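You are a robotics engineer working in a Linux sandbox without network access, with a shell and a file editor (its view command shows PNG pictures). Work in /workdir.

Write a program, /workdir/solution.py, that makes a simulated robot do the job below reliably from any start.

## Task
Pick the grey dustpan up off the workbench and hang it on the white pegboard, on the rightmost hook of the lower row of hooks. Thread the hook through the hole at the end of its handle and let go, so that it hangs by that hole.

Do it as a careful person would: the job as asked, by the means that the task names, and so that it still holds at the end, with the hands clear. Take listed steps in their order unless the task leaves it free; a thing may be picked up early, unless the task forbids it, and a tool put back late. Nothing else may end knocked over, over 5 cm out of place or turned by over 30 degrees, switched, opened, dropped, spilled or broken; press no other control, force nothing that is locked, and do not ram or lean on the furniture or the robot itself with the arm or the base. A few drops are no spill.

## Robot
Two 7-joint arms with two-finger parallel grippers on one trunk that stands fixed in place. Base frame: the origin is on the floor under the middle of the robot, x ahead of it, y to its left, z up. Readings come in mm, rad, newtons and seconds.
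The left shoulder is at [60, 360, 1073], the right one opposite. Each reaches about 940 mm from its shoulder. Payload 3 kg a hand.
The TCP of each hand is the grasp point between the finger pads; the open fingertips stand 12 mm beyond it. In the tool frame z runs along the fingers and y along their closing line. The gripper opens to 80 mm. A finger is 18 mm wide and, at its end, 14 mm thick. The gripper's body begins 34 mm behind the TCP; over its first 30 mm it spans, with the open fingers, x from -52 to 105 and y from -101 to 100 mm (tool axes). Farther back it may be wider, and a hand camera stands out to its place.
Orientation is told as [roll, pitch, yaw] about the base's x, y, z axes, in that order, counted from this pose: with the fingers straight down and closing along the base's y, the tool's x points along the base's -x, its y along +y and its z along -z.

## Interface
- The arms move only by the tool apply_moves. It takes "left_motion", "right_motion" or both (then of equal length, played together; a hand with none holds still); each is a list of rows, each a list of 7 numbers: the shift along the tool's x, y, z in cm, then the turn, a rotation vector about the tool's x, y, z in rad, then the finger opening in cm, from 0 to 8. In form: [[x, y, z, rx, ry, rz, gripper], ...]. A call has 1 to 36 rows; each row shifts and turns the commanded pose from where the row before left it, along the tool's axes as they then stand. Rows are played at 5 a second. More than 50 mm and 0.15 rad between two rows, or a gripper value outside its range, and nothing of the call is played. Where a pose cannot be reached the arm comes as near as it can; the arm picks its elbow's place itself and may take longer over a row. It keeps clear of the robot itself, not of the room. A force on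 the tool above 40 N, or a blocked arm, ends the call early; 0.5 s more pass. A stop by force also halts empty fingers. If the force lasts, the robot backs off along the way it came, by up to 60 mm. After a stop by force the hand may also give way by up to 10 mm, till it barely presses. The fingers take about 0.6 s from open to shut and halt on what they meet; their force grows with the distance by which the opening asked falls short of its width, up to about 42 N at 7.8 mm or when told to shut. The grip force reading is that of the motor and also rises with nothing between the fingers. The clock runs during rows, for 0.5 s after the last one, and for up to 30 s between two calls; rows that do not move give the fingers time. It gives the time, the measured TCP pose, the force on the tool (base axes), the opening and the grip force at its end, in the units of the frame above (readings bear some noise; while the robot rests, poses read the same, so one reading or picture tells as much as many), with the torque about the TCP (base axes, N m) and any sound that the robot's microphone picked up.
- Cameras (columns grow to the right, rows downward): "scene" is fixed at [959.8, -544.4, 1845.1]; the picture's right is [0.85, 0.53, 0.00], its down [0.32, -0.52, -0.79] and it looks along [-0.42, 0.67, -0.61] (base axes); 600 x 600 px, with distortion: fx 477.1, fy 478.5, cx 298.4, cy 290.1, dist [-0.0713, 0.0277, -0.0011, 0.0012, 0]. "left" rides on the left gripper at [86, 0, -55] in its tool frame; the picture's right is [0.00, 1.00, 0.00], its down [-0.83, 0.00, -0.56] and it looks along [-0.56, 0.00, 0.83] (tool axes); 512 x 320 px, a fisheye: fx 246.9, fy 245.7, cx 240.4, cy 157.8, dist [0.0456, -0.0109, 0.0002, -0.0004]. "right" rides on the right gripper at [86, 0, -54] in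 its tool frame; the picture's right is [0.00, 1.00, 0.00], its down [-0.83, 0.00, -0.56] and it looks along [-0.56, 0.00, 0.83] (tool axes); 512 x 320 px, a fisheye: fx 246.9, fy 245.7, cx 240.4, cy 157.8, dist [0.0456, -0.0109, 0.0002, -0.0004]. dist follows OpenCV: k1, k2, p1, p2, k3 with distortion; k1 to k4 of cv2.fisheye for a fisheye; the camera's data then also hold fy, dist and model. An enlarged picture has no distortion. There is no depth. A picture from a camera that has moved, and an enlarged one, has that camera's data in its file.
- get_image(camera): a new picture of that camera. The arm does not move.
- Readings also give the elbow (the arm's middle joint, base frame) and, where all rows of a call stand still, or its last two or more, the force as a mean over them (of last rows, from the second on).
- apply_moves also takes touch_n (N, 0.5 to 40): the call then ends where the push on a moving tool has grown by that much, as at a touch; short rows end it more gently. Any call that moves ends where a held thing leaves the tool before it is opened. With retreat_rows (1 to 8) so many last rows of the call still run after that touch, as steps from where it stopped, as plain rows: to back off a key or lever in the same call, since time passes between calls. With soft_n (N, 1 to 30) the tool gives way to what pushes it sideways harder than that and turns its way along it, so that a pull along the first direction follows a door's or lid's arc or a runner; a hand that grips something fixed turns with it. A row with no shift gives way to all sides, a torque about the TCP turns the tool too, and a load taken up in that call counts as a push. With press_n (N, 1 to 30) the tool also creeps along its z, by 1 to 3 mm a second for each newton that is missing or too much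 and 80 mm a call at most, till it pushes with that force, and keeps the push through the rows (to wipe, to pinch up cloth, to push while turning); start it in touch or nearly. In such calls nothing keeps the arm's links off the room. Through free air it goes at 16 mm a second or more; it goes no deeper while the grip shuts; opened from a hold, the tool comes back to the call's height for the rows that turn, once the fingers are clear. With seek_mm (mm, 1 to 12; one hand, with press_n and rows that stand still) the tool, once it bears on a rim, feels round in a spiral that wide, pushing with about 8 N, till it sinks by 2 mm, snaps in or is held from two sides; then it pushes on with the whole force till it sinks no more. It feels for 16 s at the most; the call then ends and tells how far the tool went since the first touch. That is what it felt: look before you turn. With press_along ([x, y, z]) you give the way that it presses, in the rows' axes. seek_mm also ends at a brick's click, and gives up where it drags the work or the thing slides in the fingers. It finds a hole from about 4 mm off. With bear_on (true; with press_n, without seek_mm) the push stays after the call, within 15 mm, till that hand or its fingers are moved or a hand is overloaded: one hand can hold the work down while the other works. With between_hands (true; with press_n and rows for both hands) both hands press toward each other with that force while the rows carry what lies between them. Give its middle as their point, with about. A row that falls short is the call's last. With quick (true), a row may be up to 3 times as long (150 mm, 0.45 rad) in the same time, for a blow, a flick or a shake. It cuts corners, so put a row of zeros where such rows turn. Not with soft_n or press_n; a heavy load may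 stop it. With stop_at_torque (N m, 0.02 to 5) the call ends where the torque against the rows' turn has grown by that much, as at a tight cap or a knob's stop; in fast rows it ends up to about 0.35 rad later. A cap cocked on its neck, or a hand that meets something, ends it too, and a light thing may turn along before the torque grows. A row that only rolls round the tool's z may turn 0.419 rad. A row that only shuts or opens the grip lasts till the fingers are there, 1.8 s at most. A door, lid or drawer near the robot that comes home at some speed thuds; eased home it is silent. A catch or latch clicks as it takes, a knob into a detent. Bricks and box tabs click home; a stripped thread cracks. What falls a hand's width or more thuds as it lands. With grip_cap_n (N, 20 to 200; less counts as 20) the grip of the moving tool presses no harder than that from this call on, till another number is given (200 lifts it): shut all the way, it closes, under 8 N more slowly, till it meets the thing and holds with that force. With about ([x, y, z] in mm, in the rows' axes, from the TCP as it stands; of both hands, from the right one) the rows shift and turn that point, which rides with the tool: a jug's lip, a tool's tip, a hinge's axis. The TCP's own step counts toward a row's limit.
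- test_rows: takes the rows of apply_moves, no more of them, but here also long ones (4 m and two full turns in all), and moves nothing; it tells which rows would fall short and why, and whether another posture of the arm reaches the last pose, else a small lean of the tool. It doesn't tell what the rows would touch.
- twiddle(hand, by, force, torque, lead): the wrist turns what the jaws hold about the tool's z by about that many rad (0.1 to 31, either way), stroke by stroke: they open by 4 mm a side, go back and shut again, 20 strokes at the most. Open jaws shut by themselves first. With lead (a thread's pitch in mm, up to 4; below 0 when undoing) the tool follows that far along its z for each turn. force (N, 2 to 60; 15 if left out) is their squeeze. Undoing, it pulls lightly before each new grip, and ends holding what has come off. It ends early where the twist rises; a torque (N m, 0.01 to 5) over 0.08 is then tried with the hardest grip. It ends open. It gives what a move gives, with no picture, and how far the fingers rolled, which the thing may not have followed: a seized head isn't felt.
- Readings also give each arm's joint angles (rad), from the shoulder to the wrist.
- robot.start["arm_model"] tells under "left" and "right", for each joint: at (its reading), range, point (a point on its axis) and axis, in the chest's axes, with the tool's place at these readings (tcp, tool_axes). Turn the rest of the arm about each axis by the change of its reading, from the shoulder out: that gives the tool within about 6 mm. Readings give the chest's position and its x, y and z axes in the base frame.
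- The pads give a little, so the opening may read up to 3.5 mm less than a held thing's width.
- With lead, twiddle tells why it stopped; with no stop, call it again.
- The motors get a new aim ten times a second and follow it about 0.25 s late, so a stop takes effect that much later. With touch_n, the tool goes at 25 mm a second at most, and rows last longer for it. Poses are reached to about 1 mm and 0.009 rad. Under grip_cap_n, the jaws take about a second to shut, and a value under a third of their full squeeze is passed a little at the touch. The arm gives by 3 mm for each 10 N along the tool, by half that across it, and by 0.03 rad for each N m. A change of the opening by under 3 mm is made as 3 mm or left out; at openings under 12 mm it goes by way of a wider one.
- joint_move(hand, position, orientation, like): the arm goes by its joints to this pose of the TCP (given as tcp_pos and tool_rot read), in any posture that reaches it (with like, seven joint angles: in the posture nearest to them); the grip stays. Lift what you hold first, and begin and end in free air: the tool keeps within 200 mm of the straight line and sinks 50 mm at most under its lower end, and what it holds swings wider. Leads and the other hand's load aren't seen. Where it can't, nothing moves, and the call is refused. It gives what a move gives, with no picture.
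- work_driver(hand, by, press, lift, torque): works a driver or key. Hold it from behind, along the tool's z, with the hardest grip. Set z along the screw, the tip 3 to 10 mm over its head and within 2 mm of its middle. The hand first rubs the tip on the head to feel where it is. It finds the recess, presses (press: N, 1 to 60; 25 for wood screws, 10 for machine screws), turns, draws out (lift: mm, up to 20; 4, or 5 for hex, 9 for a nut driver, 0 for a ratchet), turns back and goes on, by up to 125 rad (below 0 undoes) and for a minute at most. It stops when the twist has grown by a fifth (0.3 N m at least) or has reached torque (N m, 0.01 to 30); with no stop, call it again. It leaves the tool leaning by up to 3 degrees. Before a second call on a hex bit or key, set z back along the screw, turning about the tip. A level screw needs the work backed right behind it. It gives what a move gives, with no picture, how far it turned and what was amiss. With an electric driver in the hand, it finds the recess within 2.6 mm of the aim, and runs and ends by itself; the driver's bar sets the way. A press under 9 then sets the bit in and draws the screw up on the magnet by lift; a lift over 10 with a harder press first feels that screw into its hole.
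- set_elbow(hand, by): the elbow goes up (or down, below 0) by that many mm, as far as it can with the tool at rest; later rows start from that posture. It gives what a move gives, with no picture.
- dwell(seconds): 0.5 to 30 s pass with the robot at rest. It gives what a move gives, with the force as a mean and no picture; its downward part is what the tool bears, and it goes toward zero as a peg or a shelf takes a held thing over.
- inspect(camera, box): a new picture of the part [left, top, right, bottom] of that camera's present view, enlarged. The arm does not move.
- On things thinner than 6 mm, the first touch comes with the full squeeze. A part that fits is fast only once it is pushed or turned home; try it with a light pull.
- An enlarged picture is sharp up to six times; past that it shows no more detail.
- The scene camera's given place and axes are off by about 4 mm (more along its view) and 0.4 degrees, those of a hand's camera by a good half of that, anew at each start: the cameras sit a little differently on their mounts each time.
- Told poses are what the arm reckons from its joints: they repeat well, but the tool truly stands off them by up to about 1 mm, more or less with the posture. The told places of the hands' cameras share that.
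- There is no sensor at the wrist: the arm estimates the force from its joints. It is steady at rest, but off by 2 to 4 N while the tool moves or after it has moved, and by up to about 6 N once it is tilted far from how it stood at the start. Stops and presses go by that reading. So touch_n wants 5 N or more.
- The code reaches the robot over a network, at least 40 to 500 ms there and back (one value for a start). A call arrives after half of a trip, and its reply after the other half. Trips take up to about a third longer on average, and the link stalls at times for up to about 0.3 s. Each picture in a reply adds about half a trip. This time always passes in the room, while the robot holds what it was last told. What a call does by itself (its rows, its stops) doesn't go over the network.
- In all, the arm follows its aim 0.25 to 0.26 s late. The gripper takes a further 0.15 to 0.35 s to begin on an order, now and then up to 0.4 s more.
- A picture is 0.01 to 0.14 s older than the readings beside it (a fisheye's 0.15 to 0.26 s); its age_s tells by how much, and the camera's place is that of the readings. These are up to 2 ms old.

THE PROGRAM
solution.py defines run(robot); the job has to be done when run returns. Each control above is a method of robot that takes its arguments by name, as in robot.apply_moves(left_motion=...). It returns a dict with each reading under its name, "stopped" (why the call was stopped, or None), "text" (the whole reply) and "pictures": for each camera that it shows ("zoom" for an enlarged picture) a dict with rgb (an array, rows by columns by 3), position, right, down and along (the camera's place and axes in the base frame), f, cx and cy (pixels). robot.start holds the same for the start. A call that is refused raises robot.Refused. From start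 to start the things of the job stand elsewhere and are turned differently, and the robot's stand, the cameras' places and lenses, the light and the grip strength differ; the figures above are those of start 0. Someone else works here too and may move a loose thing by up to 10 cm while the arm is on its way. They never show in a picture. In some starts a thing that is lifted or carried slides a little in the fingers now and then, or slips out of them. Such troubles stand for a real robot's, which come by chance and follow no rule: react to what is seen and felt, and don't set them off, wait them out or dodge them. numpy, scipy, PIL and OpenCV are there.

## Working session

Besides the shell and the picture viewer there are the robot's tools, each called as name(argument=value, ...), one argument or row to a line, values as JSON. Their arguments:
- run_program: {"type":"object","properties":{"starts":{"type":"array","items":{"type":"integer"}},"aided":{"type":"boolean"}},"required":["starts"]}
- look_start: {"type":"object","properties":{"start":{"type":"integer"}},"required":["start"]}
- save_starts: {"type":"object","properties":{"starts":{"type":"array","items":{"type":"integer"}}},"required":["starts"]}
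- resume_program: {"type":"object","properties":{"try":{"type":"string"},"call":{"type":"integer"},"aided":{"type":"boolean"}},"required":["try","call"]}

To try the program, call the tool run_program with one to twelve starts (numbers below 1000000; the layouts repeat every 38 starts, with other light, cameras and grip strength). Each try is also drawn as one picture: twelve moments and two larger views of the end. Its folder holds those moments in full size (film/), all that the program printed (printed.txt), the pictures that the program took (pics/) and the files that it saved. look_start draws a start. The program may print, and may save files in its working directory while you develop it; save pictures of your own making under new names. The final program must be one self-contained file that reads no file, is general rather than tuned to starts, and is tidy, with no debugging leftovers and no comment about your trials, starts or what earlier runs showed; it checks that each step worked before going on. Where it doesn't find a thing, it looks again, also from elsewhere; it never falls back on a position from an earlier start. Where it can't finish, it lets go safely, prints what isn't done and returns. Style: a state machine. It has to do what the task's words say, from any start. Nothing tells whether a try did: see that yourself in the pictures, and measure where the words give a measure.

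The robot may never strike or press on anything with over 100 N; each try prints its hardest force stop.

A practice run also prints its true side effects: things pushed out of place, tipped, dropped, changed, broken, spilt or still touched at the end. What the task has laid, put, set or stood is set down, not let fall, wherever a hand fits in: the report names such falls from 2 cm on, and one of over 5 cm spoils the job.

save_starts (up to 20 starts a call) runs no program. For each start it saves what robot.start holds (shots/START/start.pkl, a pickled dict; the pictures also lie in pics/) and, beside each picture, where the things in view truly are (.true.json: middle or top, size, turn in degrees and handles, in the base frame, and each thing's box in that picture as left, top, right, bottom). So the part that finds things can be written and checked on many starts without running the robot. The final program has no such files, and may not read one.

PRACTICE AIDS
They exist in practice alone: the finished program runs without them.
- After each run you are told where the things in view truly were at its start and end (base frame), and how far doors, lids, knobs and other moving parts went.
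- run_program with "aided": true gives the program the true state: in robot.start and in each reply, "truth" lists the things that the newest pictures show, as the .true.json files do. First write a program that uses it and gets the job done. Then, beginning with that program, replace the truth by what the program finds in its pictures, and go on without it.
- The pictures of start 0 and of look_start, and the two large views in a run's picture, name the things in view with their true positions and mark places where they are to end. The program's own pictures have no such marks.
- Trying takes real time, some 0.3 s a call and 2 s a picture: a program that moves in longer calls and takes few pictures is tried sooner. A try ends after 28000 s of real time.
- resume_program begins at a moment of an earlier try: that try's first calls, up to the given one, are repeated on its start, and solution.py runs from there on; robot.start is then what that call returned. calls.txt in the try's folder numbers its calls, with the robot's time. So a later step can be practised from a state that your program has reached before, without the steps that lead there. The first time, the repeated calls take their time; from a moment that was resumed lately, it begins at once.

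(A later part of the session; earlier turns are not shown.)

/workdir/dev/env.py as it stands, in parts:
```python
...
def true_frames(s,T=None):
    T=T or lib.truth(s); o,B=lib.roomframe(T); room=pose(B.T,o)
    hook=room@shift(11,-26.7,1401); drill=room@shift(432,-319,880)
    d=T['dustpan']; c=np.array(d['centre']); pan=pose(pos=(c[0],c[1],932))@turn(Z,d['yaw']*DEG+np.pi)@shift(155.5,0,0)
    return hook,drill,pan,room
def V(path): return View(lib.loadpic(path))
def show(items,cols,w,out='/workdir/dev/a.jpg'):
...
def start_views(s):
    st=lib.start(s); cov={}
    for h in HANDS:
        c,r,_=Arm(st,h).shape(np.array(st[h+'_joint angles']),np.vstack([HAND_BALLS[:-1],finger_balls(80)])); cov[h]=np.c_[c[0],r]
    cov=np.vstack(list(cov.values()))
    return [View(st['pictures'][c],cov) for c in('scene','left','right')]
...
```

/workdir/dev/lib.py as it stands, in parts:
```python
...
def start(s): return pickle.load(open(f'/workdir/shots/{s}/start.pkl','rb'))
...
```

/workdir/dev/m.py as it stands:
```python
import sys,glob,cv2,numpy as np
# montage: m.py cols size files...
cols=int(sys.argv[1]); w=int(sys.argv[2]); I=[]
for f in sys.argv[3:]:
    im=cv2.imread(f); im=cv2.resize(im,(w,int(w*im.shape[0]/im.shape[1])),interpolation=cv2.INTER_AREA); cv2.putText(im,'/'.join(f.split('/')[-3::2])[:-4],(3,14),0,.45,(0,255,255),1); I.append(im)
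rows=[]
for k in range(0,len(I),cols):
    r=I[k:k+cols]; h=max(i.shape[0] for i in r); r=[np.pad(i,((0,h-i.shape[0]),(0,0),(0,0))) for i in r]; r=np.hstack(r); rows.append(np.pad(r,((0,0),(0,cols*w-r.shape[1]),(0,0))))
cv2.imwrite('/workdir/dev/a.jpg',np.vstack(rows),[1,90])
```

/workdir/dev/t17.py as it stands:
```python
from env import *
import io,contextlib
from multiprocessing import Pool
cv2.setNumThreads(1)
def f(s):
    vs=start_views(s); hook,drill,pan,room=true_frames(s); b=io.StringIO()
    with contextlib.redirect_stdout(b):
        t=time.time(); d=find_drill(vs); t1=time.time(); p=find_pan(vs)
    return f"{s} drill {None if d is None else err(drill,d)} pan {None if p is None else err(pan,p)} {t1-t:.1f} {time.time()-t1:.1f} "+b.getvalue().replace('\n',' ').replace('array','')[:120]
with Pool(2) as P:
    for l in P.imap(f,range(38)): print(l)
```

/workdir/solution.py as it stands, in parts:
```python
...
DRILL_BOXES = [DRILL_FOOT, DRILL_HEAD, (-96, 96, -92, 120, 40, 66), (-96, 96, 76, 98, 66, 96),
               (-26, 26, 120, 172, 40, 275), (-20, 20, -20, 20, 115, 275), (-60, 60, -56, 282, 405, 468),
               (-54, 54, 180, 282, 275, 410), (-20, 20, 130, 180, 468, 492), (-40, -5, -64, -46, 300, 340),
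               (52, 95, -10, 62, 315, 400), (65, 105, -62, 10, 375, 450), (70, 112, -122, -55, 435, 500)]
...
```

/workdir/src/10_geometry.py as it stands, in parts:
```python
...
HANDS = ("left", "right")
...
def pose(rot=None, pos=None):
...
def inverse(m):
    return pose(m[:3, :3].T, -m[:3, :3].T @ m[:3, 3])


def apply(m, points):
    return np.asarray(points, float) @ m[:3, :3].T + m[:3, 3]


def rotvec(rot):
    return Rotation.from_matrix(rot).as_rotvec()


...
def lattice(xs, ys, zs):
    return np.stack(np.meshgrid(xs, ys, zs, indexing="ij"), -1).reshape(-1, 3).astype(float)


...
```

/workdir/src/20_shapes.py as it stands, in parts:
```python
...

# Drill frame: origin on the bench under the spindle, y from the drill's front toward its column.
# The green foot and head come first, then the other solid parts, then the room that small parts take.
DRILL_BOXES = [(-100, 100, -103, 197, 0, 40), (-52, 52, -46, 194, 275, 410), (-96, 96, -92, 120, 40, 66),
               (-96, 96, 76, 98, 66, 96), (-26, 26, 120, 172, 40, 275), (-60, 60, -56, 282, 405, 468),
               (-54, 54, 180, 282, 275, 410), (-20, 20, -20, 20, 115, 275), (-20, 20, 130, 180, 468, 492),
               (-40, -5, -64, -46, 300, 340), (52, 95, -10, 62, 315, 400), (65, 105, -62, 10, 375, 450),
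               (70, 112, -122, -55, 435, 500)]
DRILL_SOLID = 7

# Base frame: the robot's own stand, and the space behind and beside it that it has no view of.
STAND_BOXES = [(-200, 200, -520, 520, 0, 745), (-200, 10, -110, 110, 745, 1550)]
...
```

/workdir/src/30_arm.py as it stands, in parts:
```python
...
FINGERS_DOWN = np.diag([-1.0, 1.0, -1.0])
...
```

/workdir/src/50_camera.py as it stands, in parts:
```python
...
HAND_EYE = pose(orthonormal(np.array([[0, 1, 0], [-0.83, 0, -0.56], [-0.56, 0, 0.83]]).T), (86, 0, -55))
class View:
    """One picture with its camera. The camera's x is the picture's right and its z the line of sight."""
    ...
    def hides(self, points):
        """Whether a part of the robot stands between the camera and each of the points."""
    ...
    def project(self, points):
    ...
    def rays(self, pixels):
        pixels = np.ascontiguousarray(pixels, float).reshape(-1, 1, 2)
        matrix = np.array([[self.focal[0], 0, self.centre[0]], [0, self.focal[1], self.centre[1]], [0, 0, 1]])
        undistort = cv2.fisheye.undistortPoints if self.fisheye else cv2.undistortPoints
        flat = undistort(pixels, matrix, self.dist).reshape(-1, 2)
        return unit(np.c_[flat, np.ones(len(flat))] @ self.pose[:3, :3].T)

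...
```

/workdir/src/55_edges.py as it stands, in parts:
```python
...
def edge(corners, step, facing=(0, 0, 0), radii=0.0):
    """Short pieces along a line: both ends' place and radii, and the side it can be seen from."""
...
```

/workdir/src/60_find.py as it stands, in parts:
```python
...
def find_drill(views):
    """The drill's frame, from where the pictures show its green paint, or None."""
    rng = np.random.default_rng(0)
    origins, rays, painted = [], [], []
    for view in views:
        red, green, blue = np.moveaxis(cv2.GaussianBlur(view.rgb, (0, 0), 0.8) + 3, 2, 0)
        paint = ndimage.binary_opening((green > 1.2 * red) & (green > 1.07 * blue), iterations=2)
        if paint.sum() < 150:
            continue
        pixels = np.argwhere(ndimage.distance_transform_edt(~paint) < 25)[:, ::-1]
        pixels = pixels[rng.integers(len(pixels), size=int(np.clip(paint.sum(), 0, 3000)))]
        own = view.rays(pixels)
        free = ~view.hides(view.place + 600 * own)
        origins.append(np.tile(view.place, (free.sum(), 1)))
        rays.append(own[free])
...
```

```bash
cd /workdir/dev && cat > t20.py <<'E'
from env import *
rng=np.random.default_rng(0)
O=[];Dd=[];C=[];M=[];I=[]
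k=0
for s in range(38):
    drill=true_frames(s)[1]
    for v in start_views(s):
        px=lattice(np.arange(0,v.size[0],2),np.arange(0,v.size[1],2),[0])[:,:2]; r=v.rays(px)
        o=apply(inverse(drill),v.place); d=r@drill[:3,:3]
        B=np.array([[-140,140],[-150,300],[0,480.]]); t=(B-o[:,None])/d[:,:,None]; ok=(t.min(2).max(1)<t.max(2).min(1))&(t.max(2).min(1)>0)
        ok[ok]=~v.hides(v.place+600*r[ok])
        if v.fisheye: ok&=np.linalg.norm((px-v.centre)/v.focal,axis=1)<1.15
        i=np.flatnonzero(ok); i=i[rng.random(len(i))<.12]
        im=np.log(cv2.GaussianBlur(v.rgb,(0,0),1)+3); ch=np.dstack([im[...,1]-im[...,0],im[...,1]-im[...,2]]); p=px[i].astype(int)
        O.append(np.tile(o,(len(i),1))); Dd.append(d[i]); C.append(ch[p[:,1],p[:,0]]); M.append(np.tile(np.median(ch.reshape(-1,2),0),(len(i),1))); I.append(np.full(len(i),k)); k+=1
O,Dd,C,M,I=[np.concatenate(x) for x in (O,Dd,C,M,I)]; O=O.astype('f4'); Dd=Dd.astype('f4'); print(len(O))
def hit(b):
    t=(np.array(b,'f4').reshape(3,2)[None]-O[:,:,None])/Dd[:,:,None]; en=np.minimum(t[...,0],t[...,1]).max(1); le=np.maximum(t[...,0],t[...,1]).min(1); return np.where((en<le)&(en>0),en,np.inf)
B=[list(b) for b in DRILL_BOXES[:DRILL_SOLID]]; H=np.array([hit(b) for b in B])
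P=np.minimum(C[:,0],C[:,1])>.055
def sc(H,P): g=H[:2].min(0)<H[2:].min(0); return (g&P).sum()/(g|P).sum()
best=sc(H,P); print(best)
for step in(12,6,6,3,3):
    for i in range(7):
        for j in range(6):
            for sg in(1,-1):
                while 1:
                    b=list(B[i]); b[j]+=sg*step; H2=H.copy(); H2[i]=hit(b); s=sc(H2,P)
                    if s>best+3e-4: best=s; B[i]=b; H=H2
                    else: break
    print(step,best,B)
g=H[:2].min(0)<H[2:].min(0)
def per(P): return np.percentile([((g&P)[I==k]).sum()/max(((g|P)[I==k]).sum(),1) for k in range(I.max()+1) if g[I==k].sum()>30],[0,5,25,50,75])
for w in(0,.5,1):
    c=C-w*(M-(-.09,.08))
    for a,b in((.03,.03),(.05,.05),(.05,.02),(.07,.04),(.07,.07),(.03,.06),(.05,.0)):
        Pp=(c[:,0]>a)&(c[:,1]>b); print(w,a,b,round(sc(H,Pp),3),per(Pp))
E
time python3 t20.py
```

```text
133297
0.6227848101265823
12 0.7409784115666469 [[-100, 100, -103, 197, -12, 28], [-52, 52, -46, 194, 275, 410], [-96, 96, -104, 96, 40, 66], [-36, 72, 76, 86, 66, 84], [-2, 2, 120, 172, 52, 275], [-36, 48, -44, 282, 417, 468], [-54, 54, 180, 282, 275, 410]]
6 0.7614259597806216 [[-100, 100, -103, 197, -6, 34], [-46, 46, -46, 194, 275, 410], [-96, 96, -104, 102, 40, 66], [-36, 72, 76, 86, 66, 84], [-8, -4, 120, 178, 52, 275], [-48, 48, -44, 282, 417, 468], [-54, 54, 186, 282, 275, 410]]
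6 0.7622650820413702 [[-100, 100, -109, 197, -6, 34], [-46, 46, -46, 194, 275, 410], [-96, 96, -104, 102, 40, 66], [-36, 72, 76, 86, 66, 84], [-8, -4, 120, 178, 52, 275], [-48, 48, -44, 282, 417, 468], [-54, 54, 186, 282, 275, 410]]
3 0.7629923866269447 [[-100, 100, -106, 197, -6, 34], [-46, 46, -46, 194, 275, 410], [-96, 96, -104, 102, 40, 66], [-36, 72, 76, 86, 66, 84], [-8, -4, 120, 178, 52, 275], [-48, 48, -44, 282, 417, 468], [-54, 54, 186, 282, 275, 410]]
3 0.7629923866269447 [[-100, 100, -106, 197, -6, 34], [-46, 46, -46, 194, 275, 410], [-96, 96, -104, 102, 40, 66], [-36, 72, 76, 86, 66, 84], [-8, -4, 120, 178, 52, 275], [-48, 48, -44, 282, 417, 468], [-54, 54, 186, 282, 275, 410]]
0 0.03 0.03 0.779 [0.26 0.58 0.76 0.82 0.87]
0 0.05 0.05 0.768 [0.24 0.57 0.74 0.8  0.86]
0 0.05 0.02 0.776 [0.24 0.58 0.76 0.82 0.88]
0 0.07 0.04 0.765 [0.2  0.55 0.74 0.8  0.86]
0 0.07 0.07 0.734 [0.2  0.47 0.71 0.78 0.85]
0 0.03 0.06 0.765 [0.26 0.57 0.74 0.81 0.86]
0 0.05 0.0 0.775 [0.24 0.58 0.76 0.82 0.88]
0.5 0.03 0.03 0.781 [0.26 0.59 0.76 0.82 0.87]
0.5 0.05 0.05 0.778 [0.25 0.58 0.75 0.81 0.88]
0.5 0.05 0.02 0.779 [0.25 0.58 0.76 0.82 0.87]
0.5 0.07 0.04 0.769 [0.24 0.56 0.75 0.81 0.87]
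0.5 0.07 0.07 0.759 [0.24 0.56 0.74 0.8  0.86]
0.5 0.03 0.06 0.778 [0.26 0.59 0.75 0.81 0.87]
0.5 0.05 0.0 0.778 [0.25 0.58 0.76 0.82 0.87]
1 0.03 0.03 0.781 [0.26 0.58 0.75 0.82 0.87]
1 0.05 0.05 0.776 [0.26 0.57 0.76 0.82 0.88]
1 0.05 0.02 0.776 [0.26 0.57 0.76 0.82 0.87]
1 0.07 0.04 0.765 [0.25 0.55 0.75 0.82 0.87]
1 0.07 0.07 0.759 [0.25 0.55 0.73 0.81 0.86]
1 0.03 0.06 0.779 [0.27 0.59 0.75 0.81 0.87]
1 0.05 0.0 0.776 [0.26 0.57 0.76 0.82 0.87]
real	0m18.613s
user	0m26.330s
sys	0m0.914s
```

```bash
cd /workdir/dev && cat > t21.py <<'E'
from env import *
def boxedges(b):
    c=lattice(b[:2],b[2:4],b[4:]); return np.vstack([edge([c[i],c[j]],7) for i in range(8) for j in range(i) if (c[i]!=c[j]).sum()==1])
def crop(v,pts,m=12):
    p=v.project(pts); lo=np.clip(p.min(0)-m,0,v.size).astype(int); hi=np.clip(p.max(0)+m,0,v.size).astype(int)
    s=min((hi-lo).max(),v.size.min()); lo=np.clip((lo+hi-s)//2,0,v.size-s)
    v.rgb=v.rgb[lo[1]:lo[1]+s,lo[0]:lo[0]+s]; v.size=np.array([s,s]); v.centre=v.centre-lo
B=DRILL_BOXES
items=[]
for s,k in((0,0),(12,0),(21,0),(0,2),(12,2),(2,0)):
    drill=true_frames(s)[1]; v=start_views(s)[k]; v.rgb=(v.rgb/255)**.7*255
    crop(v,apply(drill,lattice([-100,100],[-100,250],[0,480])))
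    items.append((v,(np.vstack([boxedges(b) for b in B[:2]]),drill,(0,255,255)),(np.vstack([boxedges(b) for b in (B[2],B[4],B[5])]),drill),str(s)))
show(items,3,650)
E
python3 t21.py
```

```text
(no output)
```

View /workdir/dev/a.jpg

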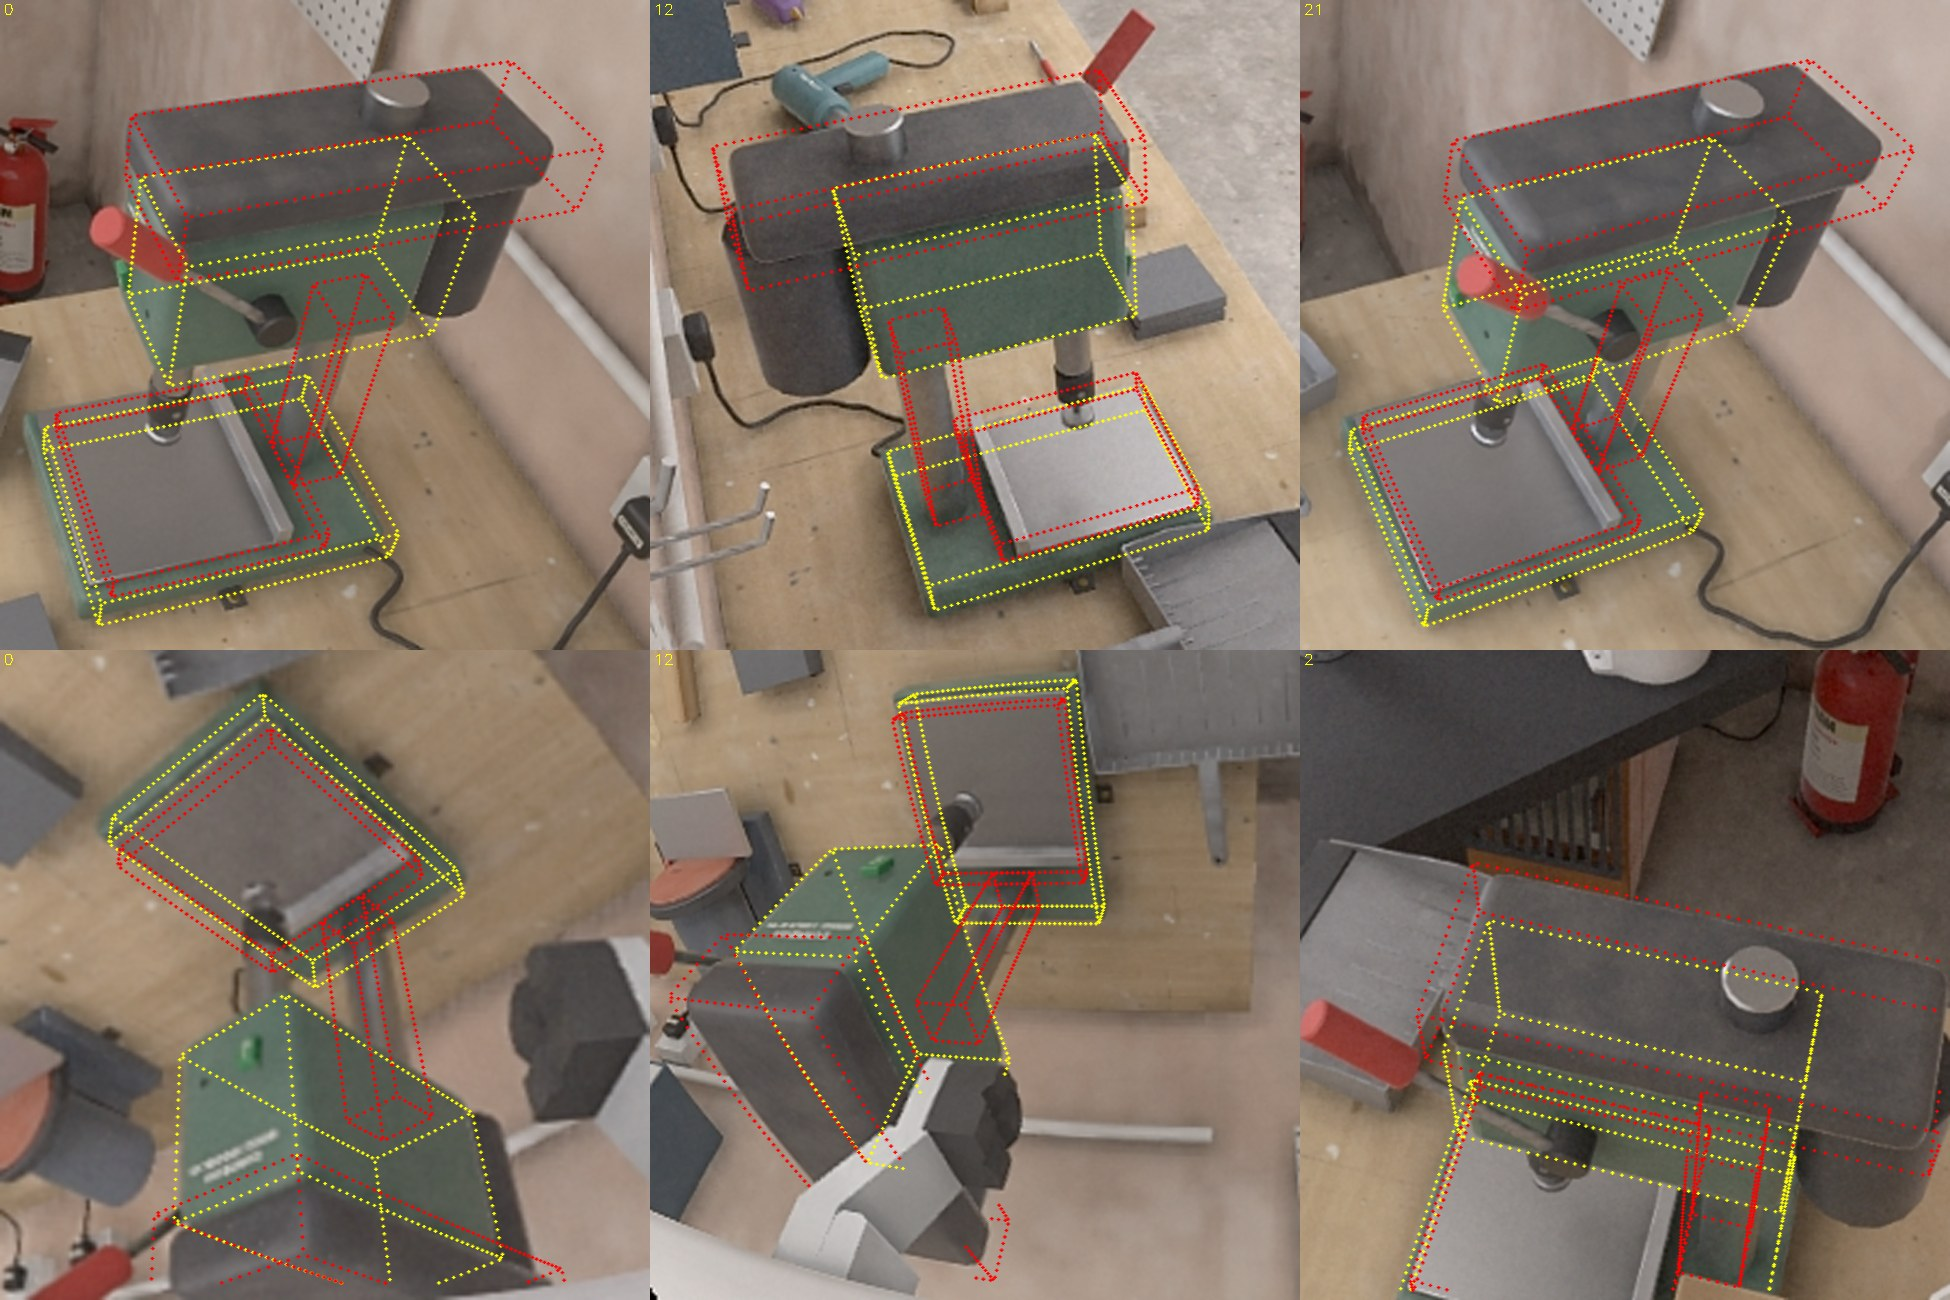

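```bash
cd /workdir && python3 - <<'E'
import re
p='src/20_shapes.py'; s=open(p).read()
a=s.index("# Drill frame"); b=s.index("# Base frame: the robot's own")
s=s[:a]+'''# Drill frame: origin on the bench under the spindle, y from the drill's front toward its column.
# Its green foot and head, its bulky grey parts, and the room that its slim parts take.
DRILL_GREEN = [(-100, 100, -109, 196, 0, 35), (-48, 48, -47, 192, 275, 410)]
DRILL_GREY = [(-96, 96, -102, 102, 35, 66), (-52, 52, -48, 276, 412, 468), (-50, 50, 188, 282, 275, 412)]
DRILL_BOXES = DRILL_GREEN + DRILL_GREY + [
    (-96, 96, 76, 98, 66, 96), (-26, 26, 120, 172, 35, 275), (-20, 20, -20, 20, 115, 275),
    (-20, 20, 130, 180, 468, 492), (-40, -5, -64, -46, 300, 340), (48, 95, -10, 62, 315, 400),
    (65, 105, -62, 10, 375, 450), (70, 112, -122, -55, 435, 500)]

'''+s[b:]
open(p,'w').write(s)
p='src/60_find.py'; s=open(p).read()
s=s.replace("(green > 1.2 * red) & (green > 1.07 * blue)","green > 1.035 * np.maximum(red, blue)")
s=s.replace("DRILL_BOXES[:DRILL_SOLID]","DRILL_GREEN + DRILL_GREY")
open(p,'w').write(s)
E
cd dev; sed -i 's/t1=time.time(); p=find_pan(vs)/t1=time.time(); p=None/' t17.py; time python3 t17.py
```

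```text
0 drill [-9.46 -5.73  0.   -1.67] pan None 1.1 0.0 drill 0.7525773195876289 
1 drill [-2.55 -7.75  0.   -0.64] pan None 1.1 0.0 drill 0.7663605051664754 
2 drill [0.05 5.35 0.   0.04] pan None 1.0 0.0 drill 0.7329347284504235 
3 drill [-1.13 -1.31  0.    2.96] pan None 0.6 0.0 drill 0.6626780626780627 
4 drill [2.13 0.51 0.   0.16] pan None 0.6 0.0 drill 0.7600254614894971 
5 drill [-2.24  5.62  0.    0.7 ] pan None 1.3 0.0 drill 0.6914251207729468 
6 drill [-1.38 11.05  0.    1.12] pan None 0.8 0.0 drill 0.7000663570006636 
7 drill [-2.07  2.56  0.    0.66] pan None 0.8 0.0 drill 0.8145766345123259 
8 drill [ 2.82 -3.61  0.    1.19] pan None 0.7 0.0 drill 0.8231023102310231 
9 drill [-2.83  7.35  0.    0.72] pan None 0.8 0.0 drill 0.7830907830907831 
10 drill [2.84 1.43 0.   1.07] pan None 0.8 0.0 drill 0.728253055355859 
11 drill [-2.75  1.2   0.    0.12] pan None 1.0 0.0 drill 0.7711006076975017 
12 drill [-0.36  2.09  0.   -1.2 ] pan None 1.0 0.0 drill 0.8032886723507917 
13 drill [ 0.37  8.19  0.   -0.31] pan None 0.7 0.0 drill 0.7884864165588615 
14 drill [3.75 3.47 0.   2.1 ] pan None 0.7 0.0 drill 0.6159629843840371 
15 drill [ 1.71  8.09  0.   -0.  ] pan None 0.7 0.0 drill 0.7162162162162162 
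16 drill [2.88 3.99 0.   0.98] pan None 0.8 0.0 drill 0.8096839273705447 
17 drill [ 2.82 -0.23  0.   -0.36] pan None 0.7 0.0 drill 0.7928821470245041 
18 drill [3.69 2.79 0.   0.8 ] pan None 0.7 0.0 drill 0.7562358276643991 
19 drill [ 0.95  1.13  0.   -0.18] pan None 0.7 0.0 drill 0.77248322147651 
20 drill [-1.41  0.36  0.    0.05] pan None 0.7 0.0 drill 0.8113623827909542 
21 drill [-2.78  1.88  0.    1.14] pan None 0.7 0.0 drill 0.7464440321583179 
22 drill [-4.31 -0.44  0.   -0.16] pan None 0.9 0.0 drill 0.7976995940460081 
23 drill [0.91 0.42 0.   0.16] pan None 0.7 0.0 drill 0.7113553113553114 
24 drill [-1.93 -2.34  0.    2.22] pan None 0.6 0.0 drill 0.7330257086354647 
25 drill [ 3.38  1.29  0.   -0.27] pan None 0.7 0.0 drill 0.8009621166566446 
26 drill [-2.66 -0.02  0.    1.  ] pan None 0.7 0.0 drill 0.7362573099415205 
27 drill [-3.34  1.07  0.    0.03] pan None 0.7 0.0 drill 0.7334721499219157 
28 drill [-2.49  0.86  0.    0.91] pan None 0.9 0.0 drill 0.7504667081518357 
29 drill [1.51 0.47 0.   0.47] pan None 0.6 0.0 drill 0.8090185676392573 
30 drill [-1.69 -3.01  0.    0.25] pan None 0.6 0.0 drill 0.7580978635423845 
31 drill [-0.07 -2.83  0.   -0.24] pan None 0.7 0.0 drill 0.8130779392338177 
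32 drill [ 6.19  1.84  0.   -0.15] pan None 0.6 0.0 drill 0.7342733188720173 
33 drill [-3.4  -5.51  0.    1.34] pan None 0.7 0.0 drill 0.7625284738041003 
34 drill [ 2.67  4.73  0.   -1.87] pan None 0.9 0.0 drill 0.6485549132947976 
35 drill [-1.5   2.06  0.    0.77] pan None 0.8 0.0 drill 0.7899728997289973 
36 drill [ 0.3  -1.52  0.   -1.8 ] pan None 0.6 0.0 drill 0.8142673521850899 
37 drill [-7.6  -3.83  0.    0.96] pan None 0.6 0.0 drill 0.7503751875937968 
real	0m15.339s
user	0m19.695s
sys	0m9.691s
```

```bash
cd /workdir && ls runs runs/014_start0/pics | tr '\n' ' '; ls runs/015_start0/pics/*.png | tr '\n' ' '; python3 dev/m.py 4 490 $(ls runs/014_start0/pics/*_left.png | tail -6 | sed -n '1p;3p;5p;6p') $(ls runs/014_start0/pics/*_zoom.png | tail -6| sed -n '1p;3p;5p;6p') $(ls runs/014_start12/pics/*_right.png | tail -6| sed -n '1p;3p;5p;6p') $(ls runs/014_start12/pics/*_zoom.png | tail -6| sed -n '1p;3p;5p;6p')
```

```text
runs: 002_start1 004_start0 005_start0 006_start0 007_start34 008_start34 009_start34 010_start34 011_start34 012_start0 013_start34 014_start0 014_start12 014_start5 015_start0 016_start1 016_start17 016_start2  runs/014_start0/pics: 000_left.json 000_left.png 000_right.json 000_right.png 000_scene.json 000_scene.png 001_scene.json 001_scene.png 004_scene.json 004_scene.png 015_left.json 015_left.png 016_zoom.json 016_zoom.png 017_scene.json 017_scene.png 020_left.json 020_left.png 021_zoom.json 021_zoom.png 025_left.json 025_left.png 026_zoom.json 026_zoom.png 028_left.json 028_left.png 029_zoom.json 029_zoom.png 035_left.json 035_left.png 036_zoom.json 036_zoom.png 039_left.json 039_left.png 040_zoom.json 040_zoom.png runs/015_start0/pics/050_left.png runs/015_start0/pics/051_zoom.png runs/015_start0/pics/055_left.png runs/015_start0/pics/057_zoom.png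 runs/015_start0/pics/062_left.png runs/015_start0/pics/063_zoom.png runs/015_start0/pics/068_left.png runs/015_start0/pics/069_zoom.png runs/015_start0/pics/070_scene.png runs/015_start0/pics/071_zoom.png runs/015_start0/pics/073_left.png runs/015_start0/pics/074_zoom.png runs/015_start0/pics/076_left.png runs/015_start0/pics/077_zoom.png runs/015_start0/pics/080_zoom.png runs/015_start0/pics/082_left.png runs/015_start0/pics/083_zoom.png runs/015_start0/pics/086_left.png runs/015_start0/pics/088_zoom.png 
```

View /workdir/dev/a.jpg

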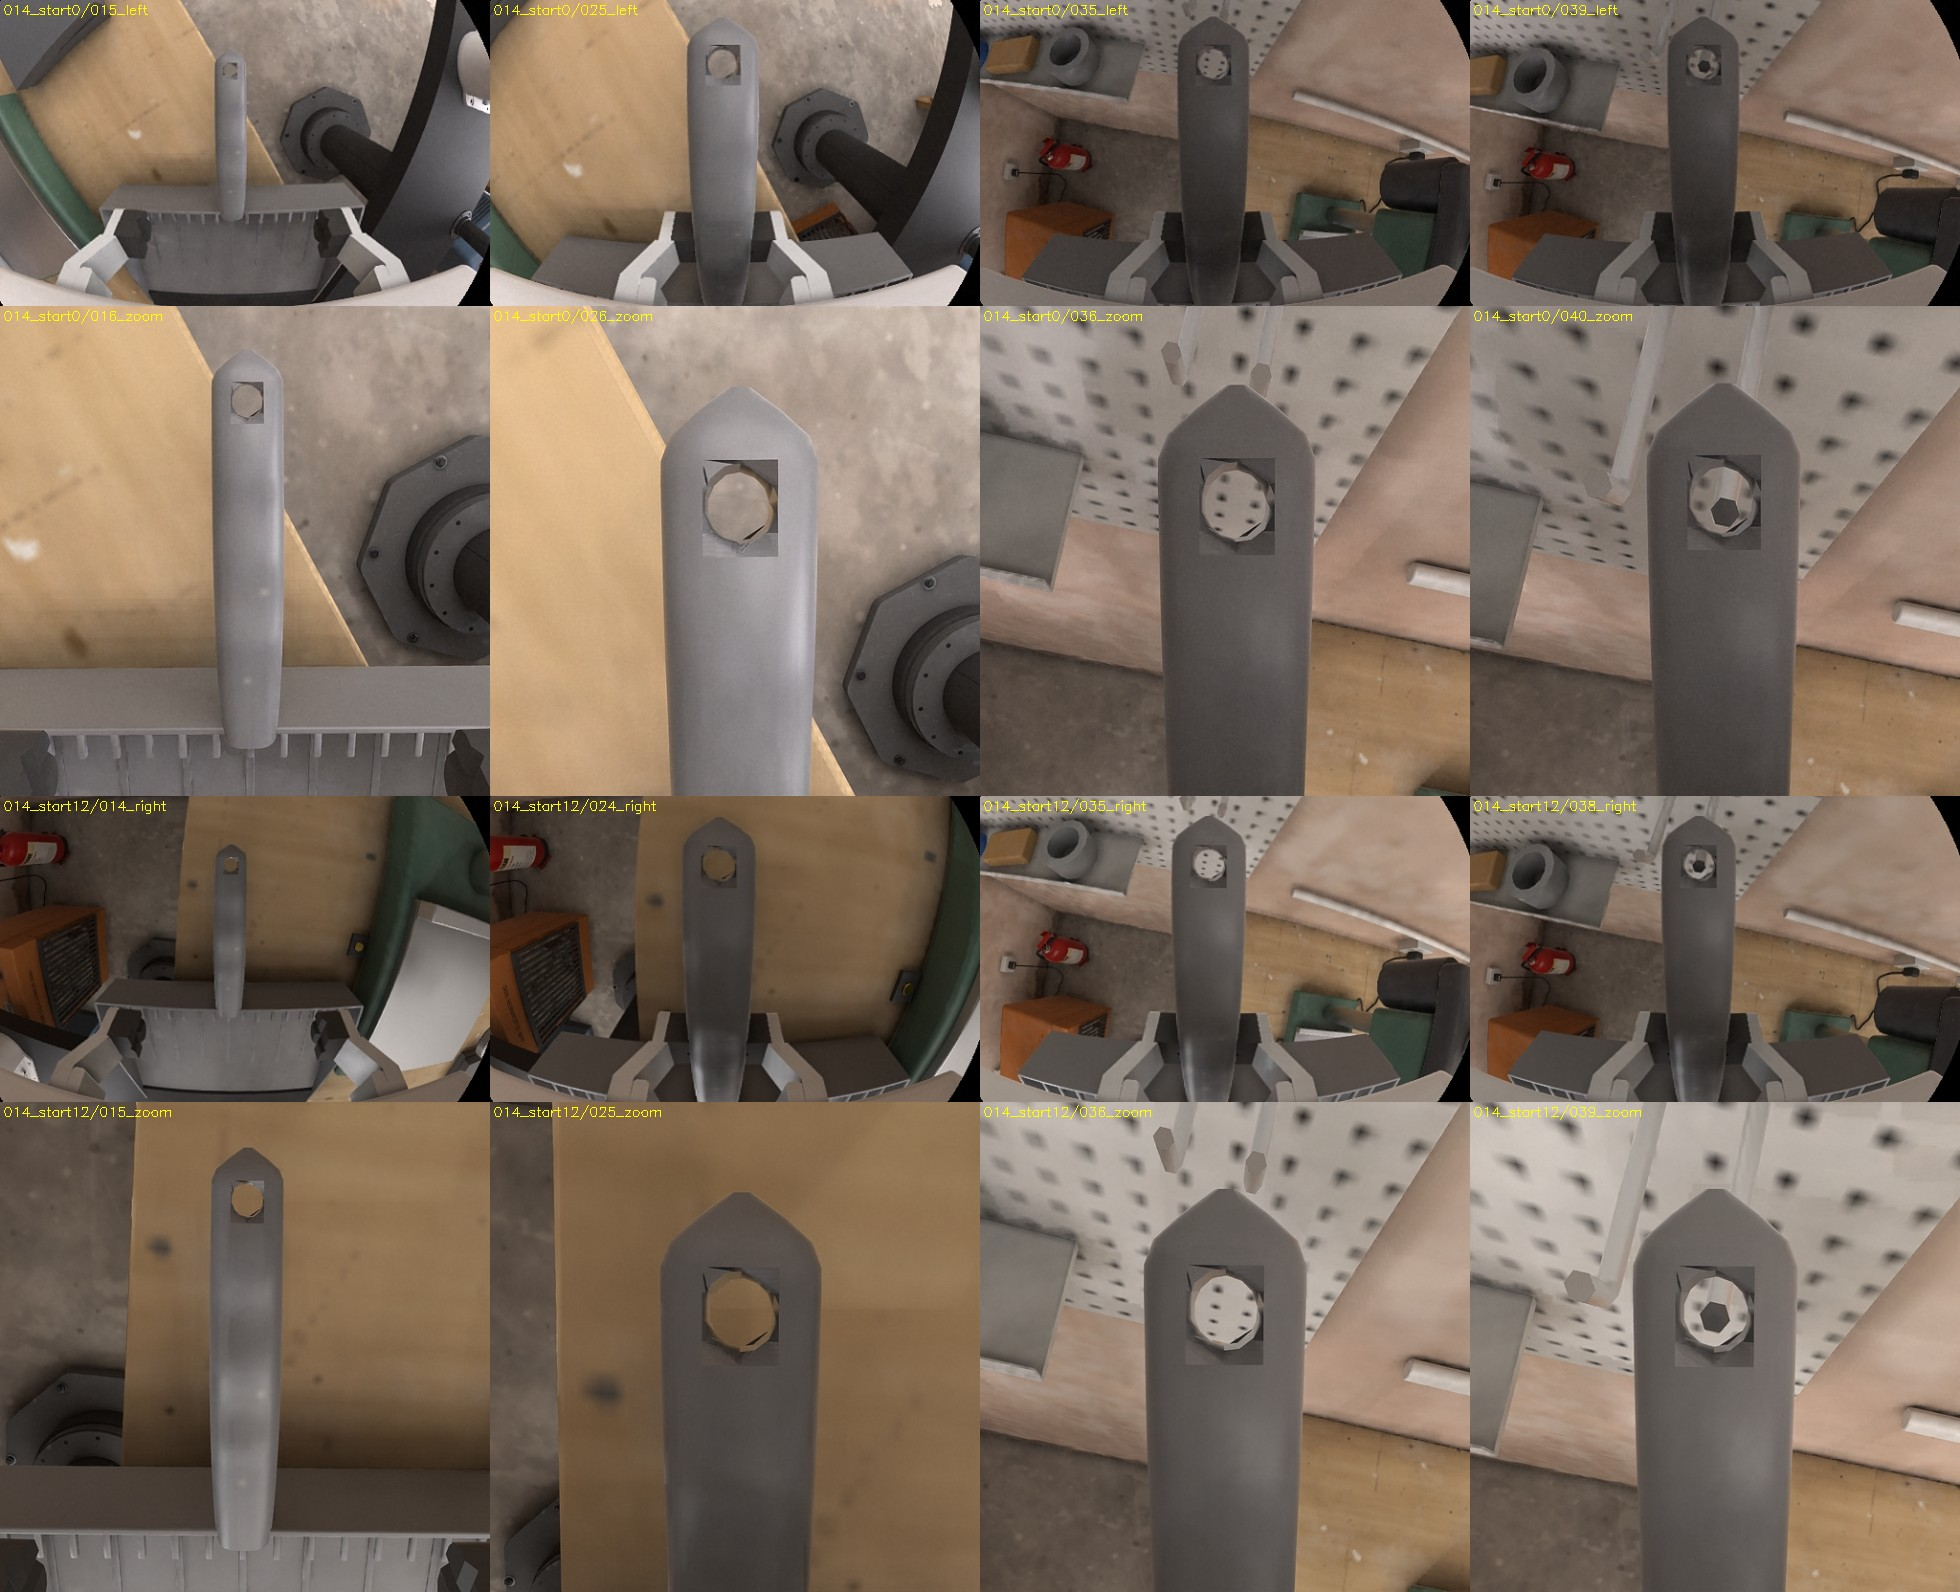

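```bash
cd /workdir && cat > dev/t22.py <<'E'
from env import *
E_=[]
for s in range(38):
    st=lib.start(s)
    for h in HANDS:
        T=pose(Rotation.from_euler('xyz',st[h+'_tool_rot']).as_matrix()@FINGERS_DOWN,st[h+'_tcp_pos']); v=View(st['pictures'][h]); e=inverse(HAND_EYE)@inverse(T)@v.pose
        E_.append(np.r_[e[:3,3],np.degrees(rotvec(e[:3,:3])),v.focal,v.centre,v.size,T[:3,3],st['chest position']])
E_=np.array(E_); print(E_[::2].min(0),E_[::2].max(0),E_[1::2].min(0),E_[1::2].max(0),sep='\n')
w=V('/workdir/runs/014_start0/pics/039_left.png'); z=V('/workdir/runs/014_start0/pics/040_zoom.png'); print(inverse(w.pose)@z.pose,z.size,z.focal,z.centre)
for r in('016_start1','016_start2','016_start17'): print(r,[f.split('/')[-1] for f in sorted(glob.glob(f'/workdir/runs/{r}/pics/*.png'))])
E
cd dev && python3 t22.py
```

```text
[  -1.01   -0.64    0.41   -0.31   -0.15   -0.14  246.9   245.7   240.4   157.8   512.    320.    181.2    -0.8  1472.9    -0.2    -0.2  1072.7 ]
[   0.71    0.59    1.47   -0.08    0.09    0.17  246.9   245.7   240.4   157.8   512.    320.    351.6   429.   1522.7     0.1     0.2  1073.2 ]
[  -0.4    -0.71    0.41   -0.35   -0.11   -0.11  246.9   245.7   240.4   157.8   512.    320.    312.7  -406.   1305.4    -0.2    -0.2  1072.7 ]
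[   0.6     0.3     1.3    -0.06    0.1     0.13  246.9   245.7   240.4   157.8   512.    320.    573.5    29.9  1474.2     0.1     0.2  1073.2 ]
[[ 1.   -0.    0.    0.1 ]
 [ 0.    1.   -0.    0.28]
 [-0.    0.    1.   -0.22]
 [ 0.    0.    0.    1.  ]] [512 512] [499.9 499.9] [256.8 396.4]
016_start1 ['000_left.png', '000_right.png', '000_scene.png', '001_scene.png', '003_left.png', '004_zoom.png', '005_zoom.png', '006_zoom.png', '011_left.png', '012_zoom.png', '013_zoom.png', '014_zoom.png', '018_left.png', '019_zoom.png', '026_left.png', '027_zoom.png', '043_left.png', '044_zoom.png', '051_left.png', '052_zoom.png', '061_left.png', '062_zoom.png', '068_left.png', '069_zoom.png']
016_start2 ['000_left.png', '000_right.png', '000_scene.png', '001_scene.png', '003_left.png', '004_zoom.png', '005_zoom.png', '006_zoom.png', '013_left.png', '014_zoom.png', '015_zoom.png', '016_zoom.png', '019_left.png', '020_zoom.png', '029_left.png', '030_zoom.png', '049_left.png', '050_zoom.png', '059_left.png', '060_zoom.png', '076_left.png', '077_zoom.png', '086_left.png', '087_zoom.png', '093_left.png', '094_zoom.png']
016_start17 ['000_left.png', '000_right.png', '000_scene.png', '001_scene.png', '003_left.png', '004_zoom.png', '005_zoom.png', '006_zoom.png', '014_right.png', '015_zoom.png', '016_zoom.png', '017_zoom.png', '024_right.png', '025_zoom.png', '034_right.png', '035_zoom.png', '049_right.png', '050_zoom.png', '060_right.png', '061_zoom.png', '074_right.png', '075_zoom.png', '083_right.png', '084_zoom.png']
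```

```bash
cd /workdir/dev && cat > t23.py <<'E'
from env import *
for s in range(38):
    st=lib.start(s); hook,drill,pan,room=true_frames(s)
    print(s,np.round(st['left_tcp_pos']),np.round(st['left_tool_rot'],1),np.round(st['right_tcp_pos']),np.round(st['right_tool_rot'],1),'hook',np.round(hook[:2,3]),round(np.degrees(np.arctan2(hook[1,0],hook[0,0]))),'hole',np.round(pan[:2,3]),round(np.degrees(np.arctan2(pan[1,0],pan[0,0]))),'cam',np.round(st['pictures']['scene']['position']))
E
python3 t23.py
```

```text
0 [ 336.  350. 1473.] [0. 0. 0.] [ 335.   25. 1472.] [-0.  0.  0.] hook [687. 575.] -45 hole [ 537. -150.] -74 cam [ 960. -544. 1845.]
1 [ 225.  344. 1473.] [0. 0. 0.] [ 573. -360. 1306.] [-0.  0.  0.] hook [652. 539.] -45 hole [494. 152.] 81 cam [1029. -168. 2064.]
2 [ 332.  353. 1474.] [ 0. -0.  0.] [ 335.  -12. 1474.] [0. 0. 0.] hook [616. 363.] -45 hole [555. -58.] 36 cam [1210. -368. 2272.]
3 [ 250.  327. 1495.] [0. 0. 0.] [ 573. -360. 1306.] [0. 0. 0.] hook [687. 504.] -45 hole [703.  86.] 16 cam [-250.  496. 2220.]
4 [ 326.  360. 1473.] [0. 0. 0.] [ 336.  -13. 1473.] [ 0.  0. -0.] hook [687. 504.] -45 hole [ 750. -192.] -2 cam [ 924. -806. 1807.]
5 [ 322.  361. 1473.] [ 0.  0. -0.] [ 573. -360. 1306.] [0. 0. 0.] hook [652. 539.] -45 hole [ 665. -118.] -7 cam [ 970. -660. 1826.]
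6 [ 320.  364. 1474.] [ 0. -0.  0.] [ 573. -360. 1306.] [0. 0. 0.] hook [723. 610.] -45 hole [701.  47.] -13 cam [ 751. -477. 1997.]
7 [ 226.  342. 1474.] [0. 0. 0.] [ 335.   26. 1473.] [0. 0. 0.] hook [758. 575.] -45 hole [718. -66.] -34 cam [1198. -352. 1817.]
8 [ 335.   29. 1473.] [0. 0. 0.] [ 340. -406. 1473.] [0. 0. 0.] hook [ 792. -179.] -90 hole [ 256. -573.] -97 cam [ 697. -853. 2046.]
9 [ 305.  378. 1473.] [0. 0. 0.] [ 335.   13. 1473.] [0. 0. 0.] hook [758. 575.] -45 hole [762. -31.] 4 cam [ 806. -528. 2021.]
10 [ 284.  295. 1513.] [ 0.  0. -0.] [ 333.  -43. 1473.] [0. 0. 0.] hook [616. 362.] -45 hole [ 455. -356.] -82 cam [ 686. -580. 2094.]
11 [ 352.  429. 1474.] [ 0. -0.  0.] [ 574. -361. 1306.] [ 0. -0. -0.] hook [723. 539.] -45 hole [748. -84.] -10 cam [ 904. -700. 1775.]
12 [ 328.   73. 1495.] [0. 0. 0.] [ 343. -226. 1473.] [0. 0. 0.] hook [792. -80.] -90 hole [ 595. -244.] 6 cam [ 744.  430. 1914.]
13 [ 238.  335. 1523.] [0. 0. 0.] [ 573. -360. 1305.] [0. 0. 0.] hook [723. 610.] -45 hole [626. 246.] 54 cam [ 989. -315. 2044.]
14 [ 233.  337. 1473.] [ 0. -0.  0.] [ 573. -360. 1306.] [0. 0. 0.] hook [687. 575.] -45 hole [572. 204.] 66 cam [1264. -330. 1763.]
15 [ 342.  344. 1473.] [0. 0. 0.] [ 335.  -22. 1472.] [-0.  0.  0.] hook [616. 363.] -45 hole [ 501. -312.] -63 cam [ 586. -824. 1795.]
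16 [ 273.  306. 1495.] [0. 0. 0.] [ 573. -360. 1306.] [0. 0. 0.] hook [687. 575.] -45 hole [598. 218.] 52 cam [  86.  760. 1814.]
17 [ 332.   53. 1474.] [0. 0. 0.] [ 344. -342. 1473.] [0. 0. 0.] hook [ 842. -129.] -90 hole [ 400. -529.] -67 cam [ 691. -868. 2050.]
18 [ 270.  310. 1522.] [0. 0. 0.] [ 335.   21. 1473.] [0. 0. 0.] hook [652. 539.] -45 hole [552. 144.] 43 cam [ 838. -423. 1873.]
19 [ 292.  387. 1473.] [ 0.  0. -0.] [ 336.    2. 1473.] [-0.  0.  0.] hook [687. 504.] -45 hole [468.  51.] 103 cam [ 716. -751. 1816.]
20 [ 263.  315. 1514.] [ 0.  0. -0.] [ 335.    0. 1473.] [0. 0. 0.] hook [758. 575.] -45 hole [750. -43.] -24 cam [1240. -402. 1773.]
21 [ 283.  297. 1506.] [0. 0. 0.] [ 336.    4. 1473.] [0. 0. 0.] hook [687. 575.] -45 hole [631. -46.] -31 cam [ 846. -509. 1866.]
22 [ 322.  362. 1474.] [-0.  0.  0.] [ 335.   13. 1473.] [0. 0. 0.] hook [687. 433.] -45 hole [405.  16.] 126 cam [ 970. -268. 2078.]
23 [ 326.  359. 1474.] [-0. -0. -0.] [ 335.   24. 1473.] [0. 0. 0.] hook [687. 504.] -45 hole [ 648. -266.] -51 cam [ 621. -493. 2093.]
24 [ 313.  370. 1474.] [0. 0. 0.] [ 335.   24. 1473.] [0. 0. 0.] hook [687. 575.] -45 hole [657. 145.] 54 cam [ 784. -412. 1989.]
25 [ 282.  394. 1474.] [ 0. -0.  0.] [ 334.   30. 1472.] [ 0. -0.  0.] hook [758. 575.] -45 hole [652. -84.] -47 cam [1073. -820. 1889.]
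26 [ 270.  200. 1509.] [0. 0. 0.] [ 324.  -87. 1473.] [0. 0. 0.] hook [616. 363.] -45 hole [ 405. -470.] -136 cam [1169. -590. 1905.]
27 [ 320.  257. 1473.] [0. 0. 0.] [ 335.  -38. 1473.] [ 0. -0.  0.] hook [616. 362.] -45 hole [ 345. -257.] -115 cam [ 947. -448. 1965.]
28 [ 333.   40. 1474.] [ 0.  0. -0.] [ 334. -239. 1474.] [ 0. -0.  0.] hook [792. -80.] -90 hole [ 492. -303.] -4 cam [ 110. -786. 1910.]
29 [ 342.  344. 1474.] [-0.  0.  0.] [ 335.   24. 1473.] [0. 0. 0.] hook [722. 539.] -45 hole [ 644. -254.] -62 cam [1039. -541. 1944.]
30 [ 309.  373. 1473.] [-0.  0. -0.] [ 573. -360. 1307.] [ 0. -0. -0.] hook [723. 539.] -45 hole [487. -56.] -107 cam [ 730. -498. 1970.]
31 [ 283.  394. 1495.] [0. 0. 0.] [ 573. -360. 1306.] [0. 0. 0.] hook [723. 610.] -45 hole [708. -23.] -28 cam [1064. -276. 2029.]
32 [ 181.  283. 1473.] [0. 0. 0.] [ 336.    9. 1473.] [0. 0. 0.] hook [687. 575.] -45 hole [671. 127.] 27 cam [1004. -218. 2008.]
33 [ 304.  378. 1474.] [0. 0. 0.] [ 573. -360. 1306.] [0. 0. 0.] hook [723. 610.] -45 hole [650. 208.] 39 cam [1309. -719. 1986.]
34 [ 226.  342. 1474.] [ 0. -0.  0.] [ 573. -360. 1306.] [0. 0. 0.] hook [758. 575.] -45 hole [415. 106.] 139 cam [1273. -388. 1741.]
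35 [ 342.  344. 1473.] [0. 0. 0.] [ 573. -360. 1306.] [0. 0. 0.] hook [723. 539.] -45 hole [ 736. -194.] -25 cam [ 748. -797. 1766.]
36 [ 328.   74. 1474.] [-0. -0.  0.] [ 362. -323. 1473.] [ 0.  0. -0.] hook [792. -80.] -90 hole [ 374. -489.] -66 cam [ 779.  545. 1782.]
37 [ 336.   -1. 1473.] [0. 0. 0.] [ 313. -265. 1473.] [0. 0. 0.] hook [ 792. -179.] -90 hole [ 238. -386.] -171 cam [ 440. -956. 1911.]
```

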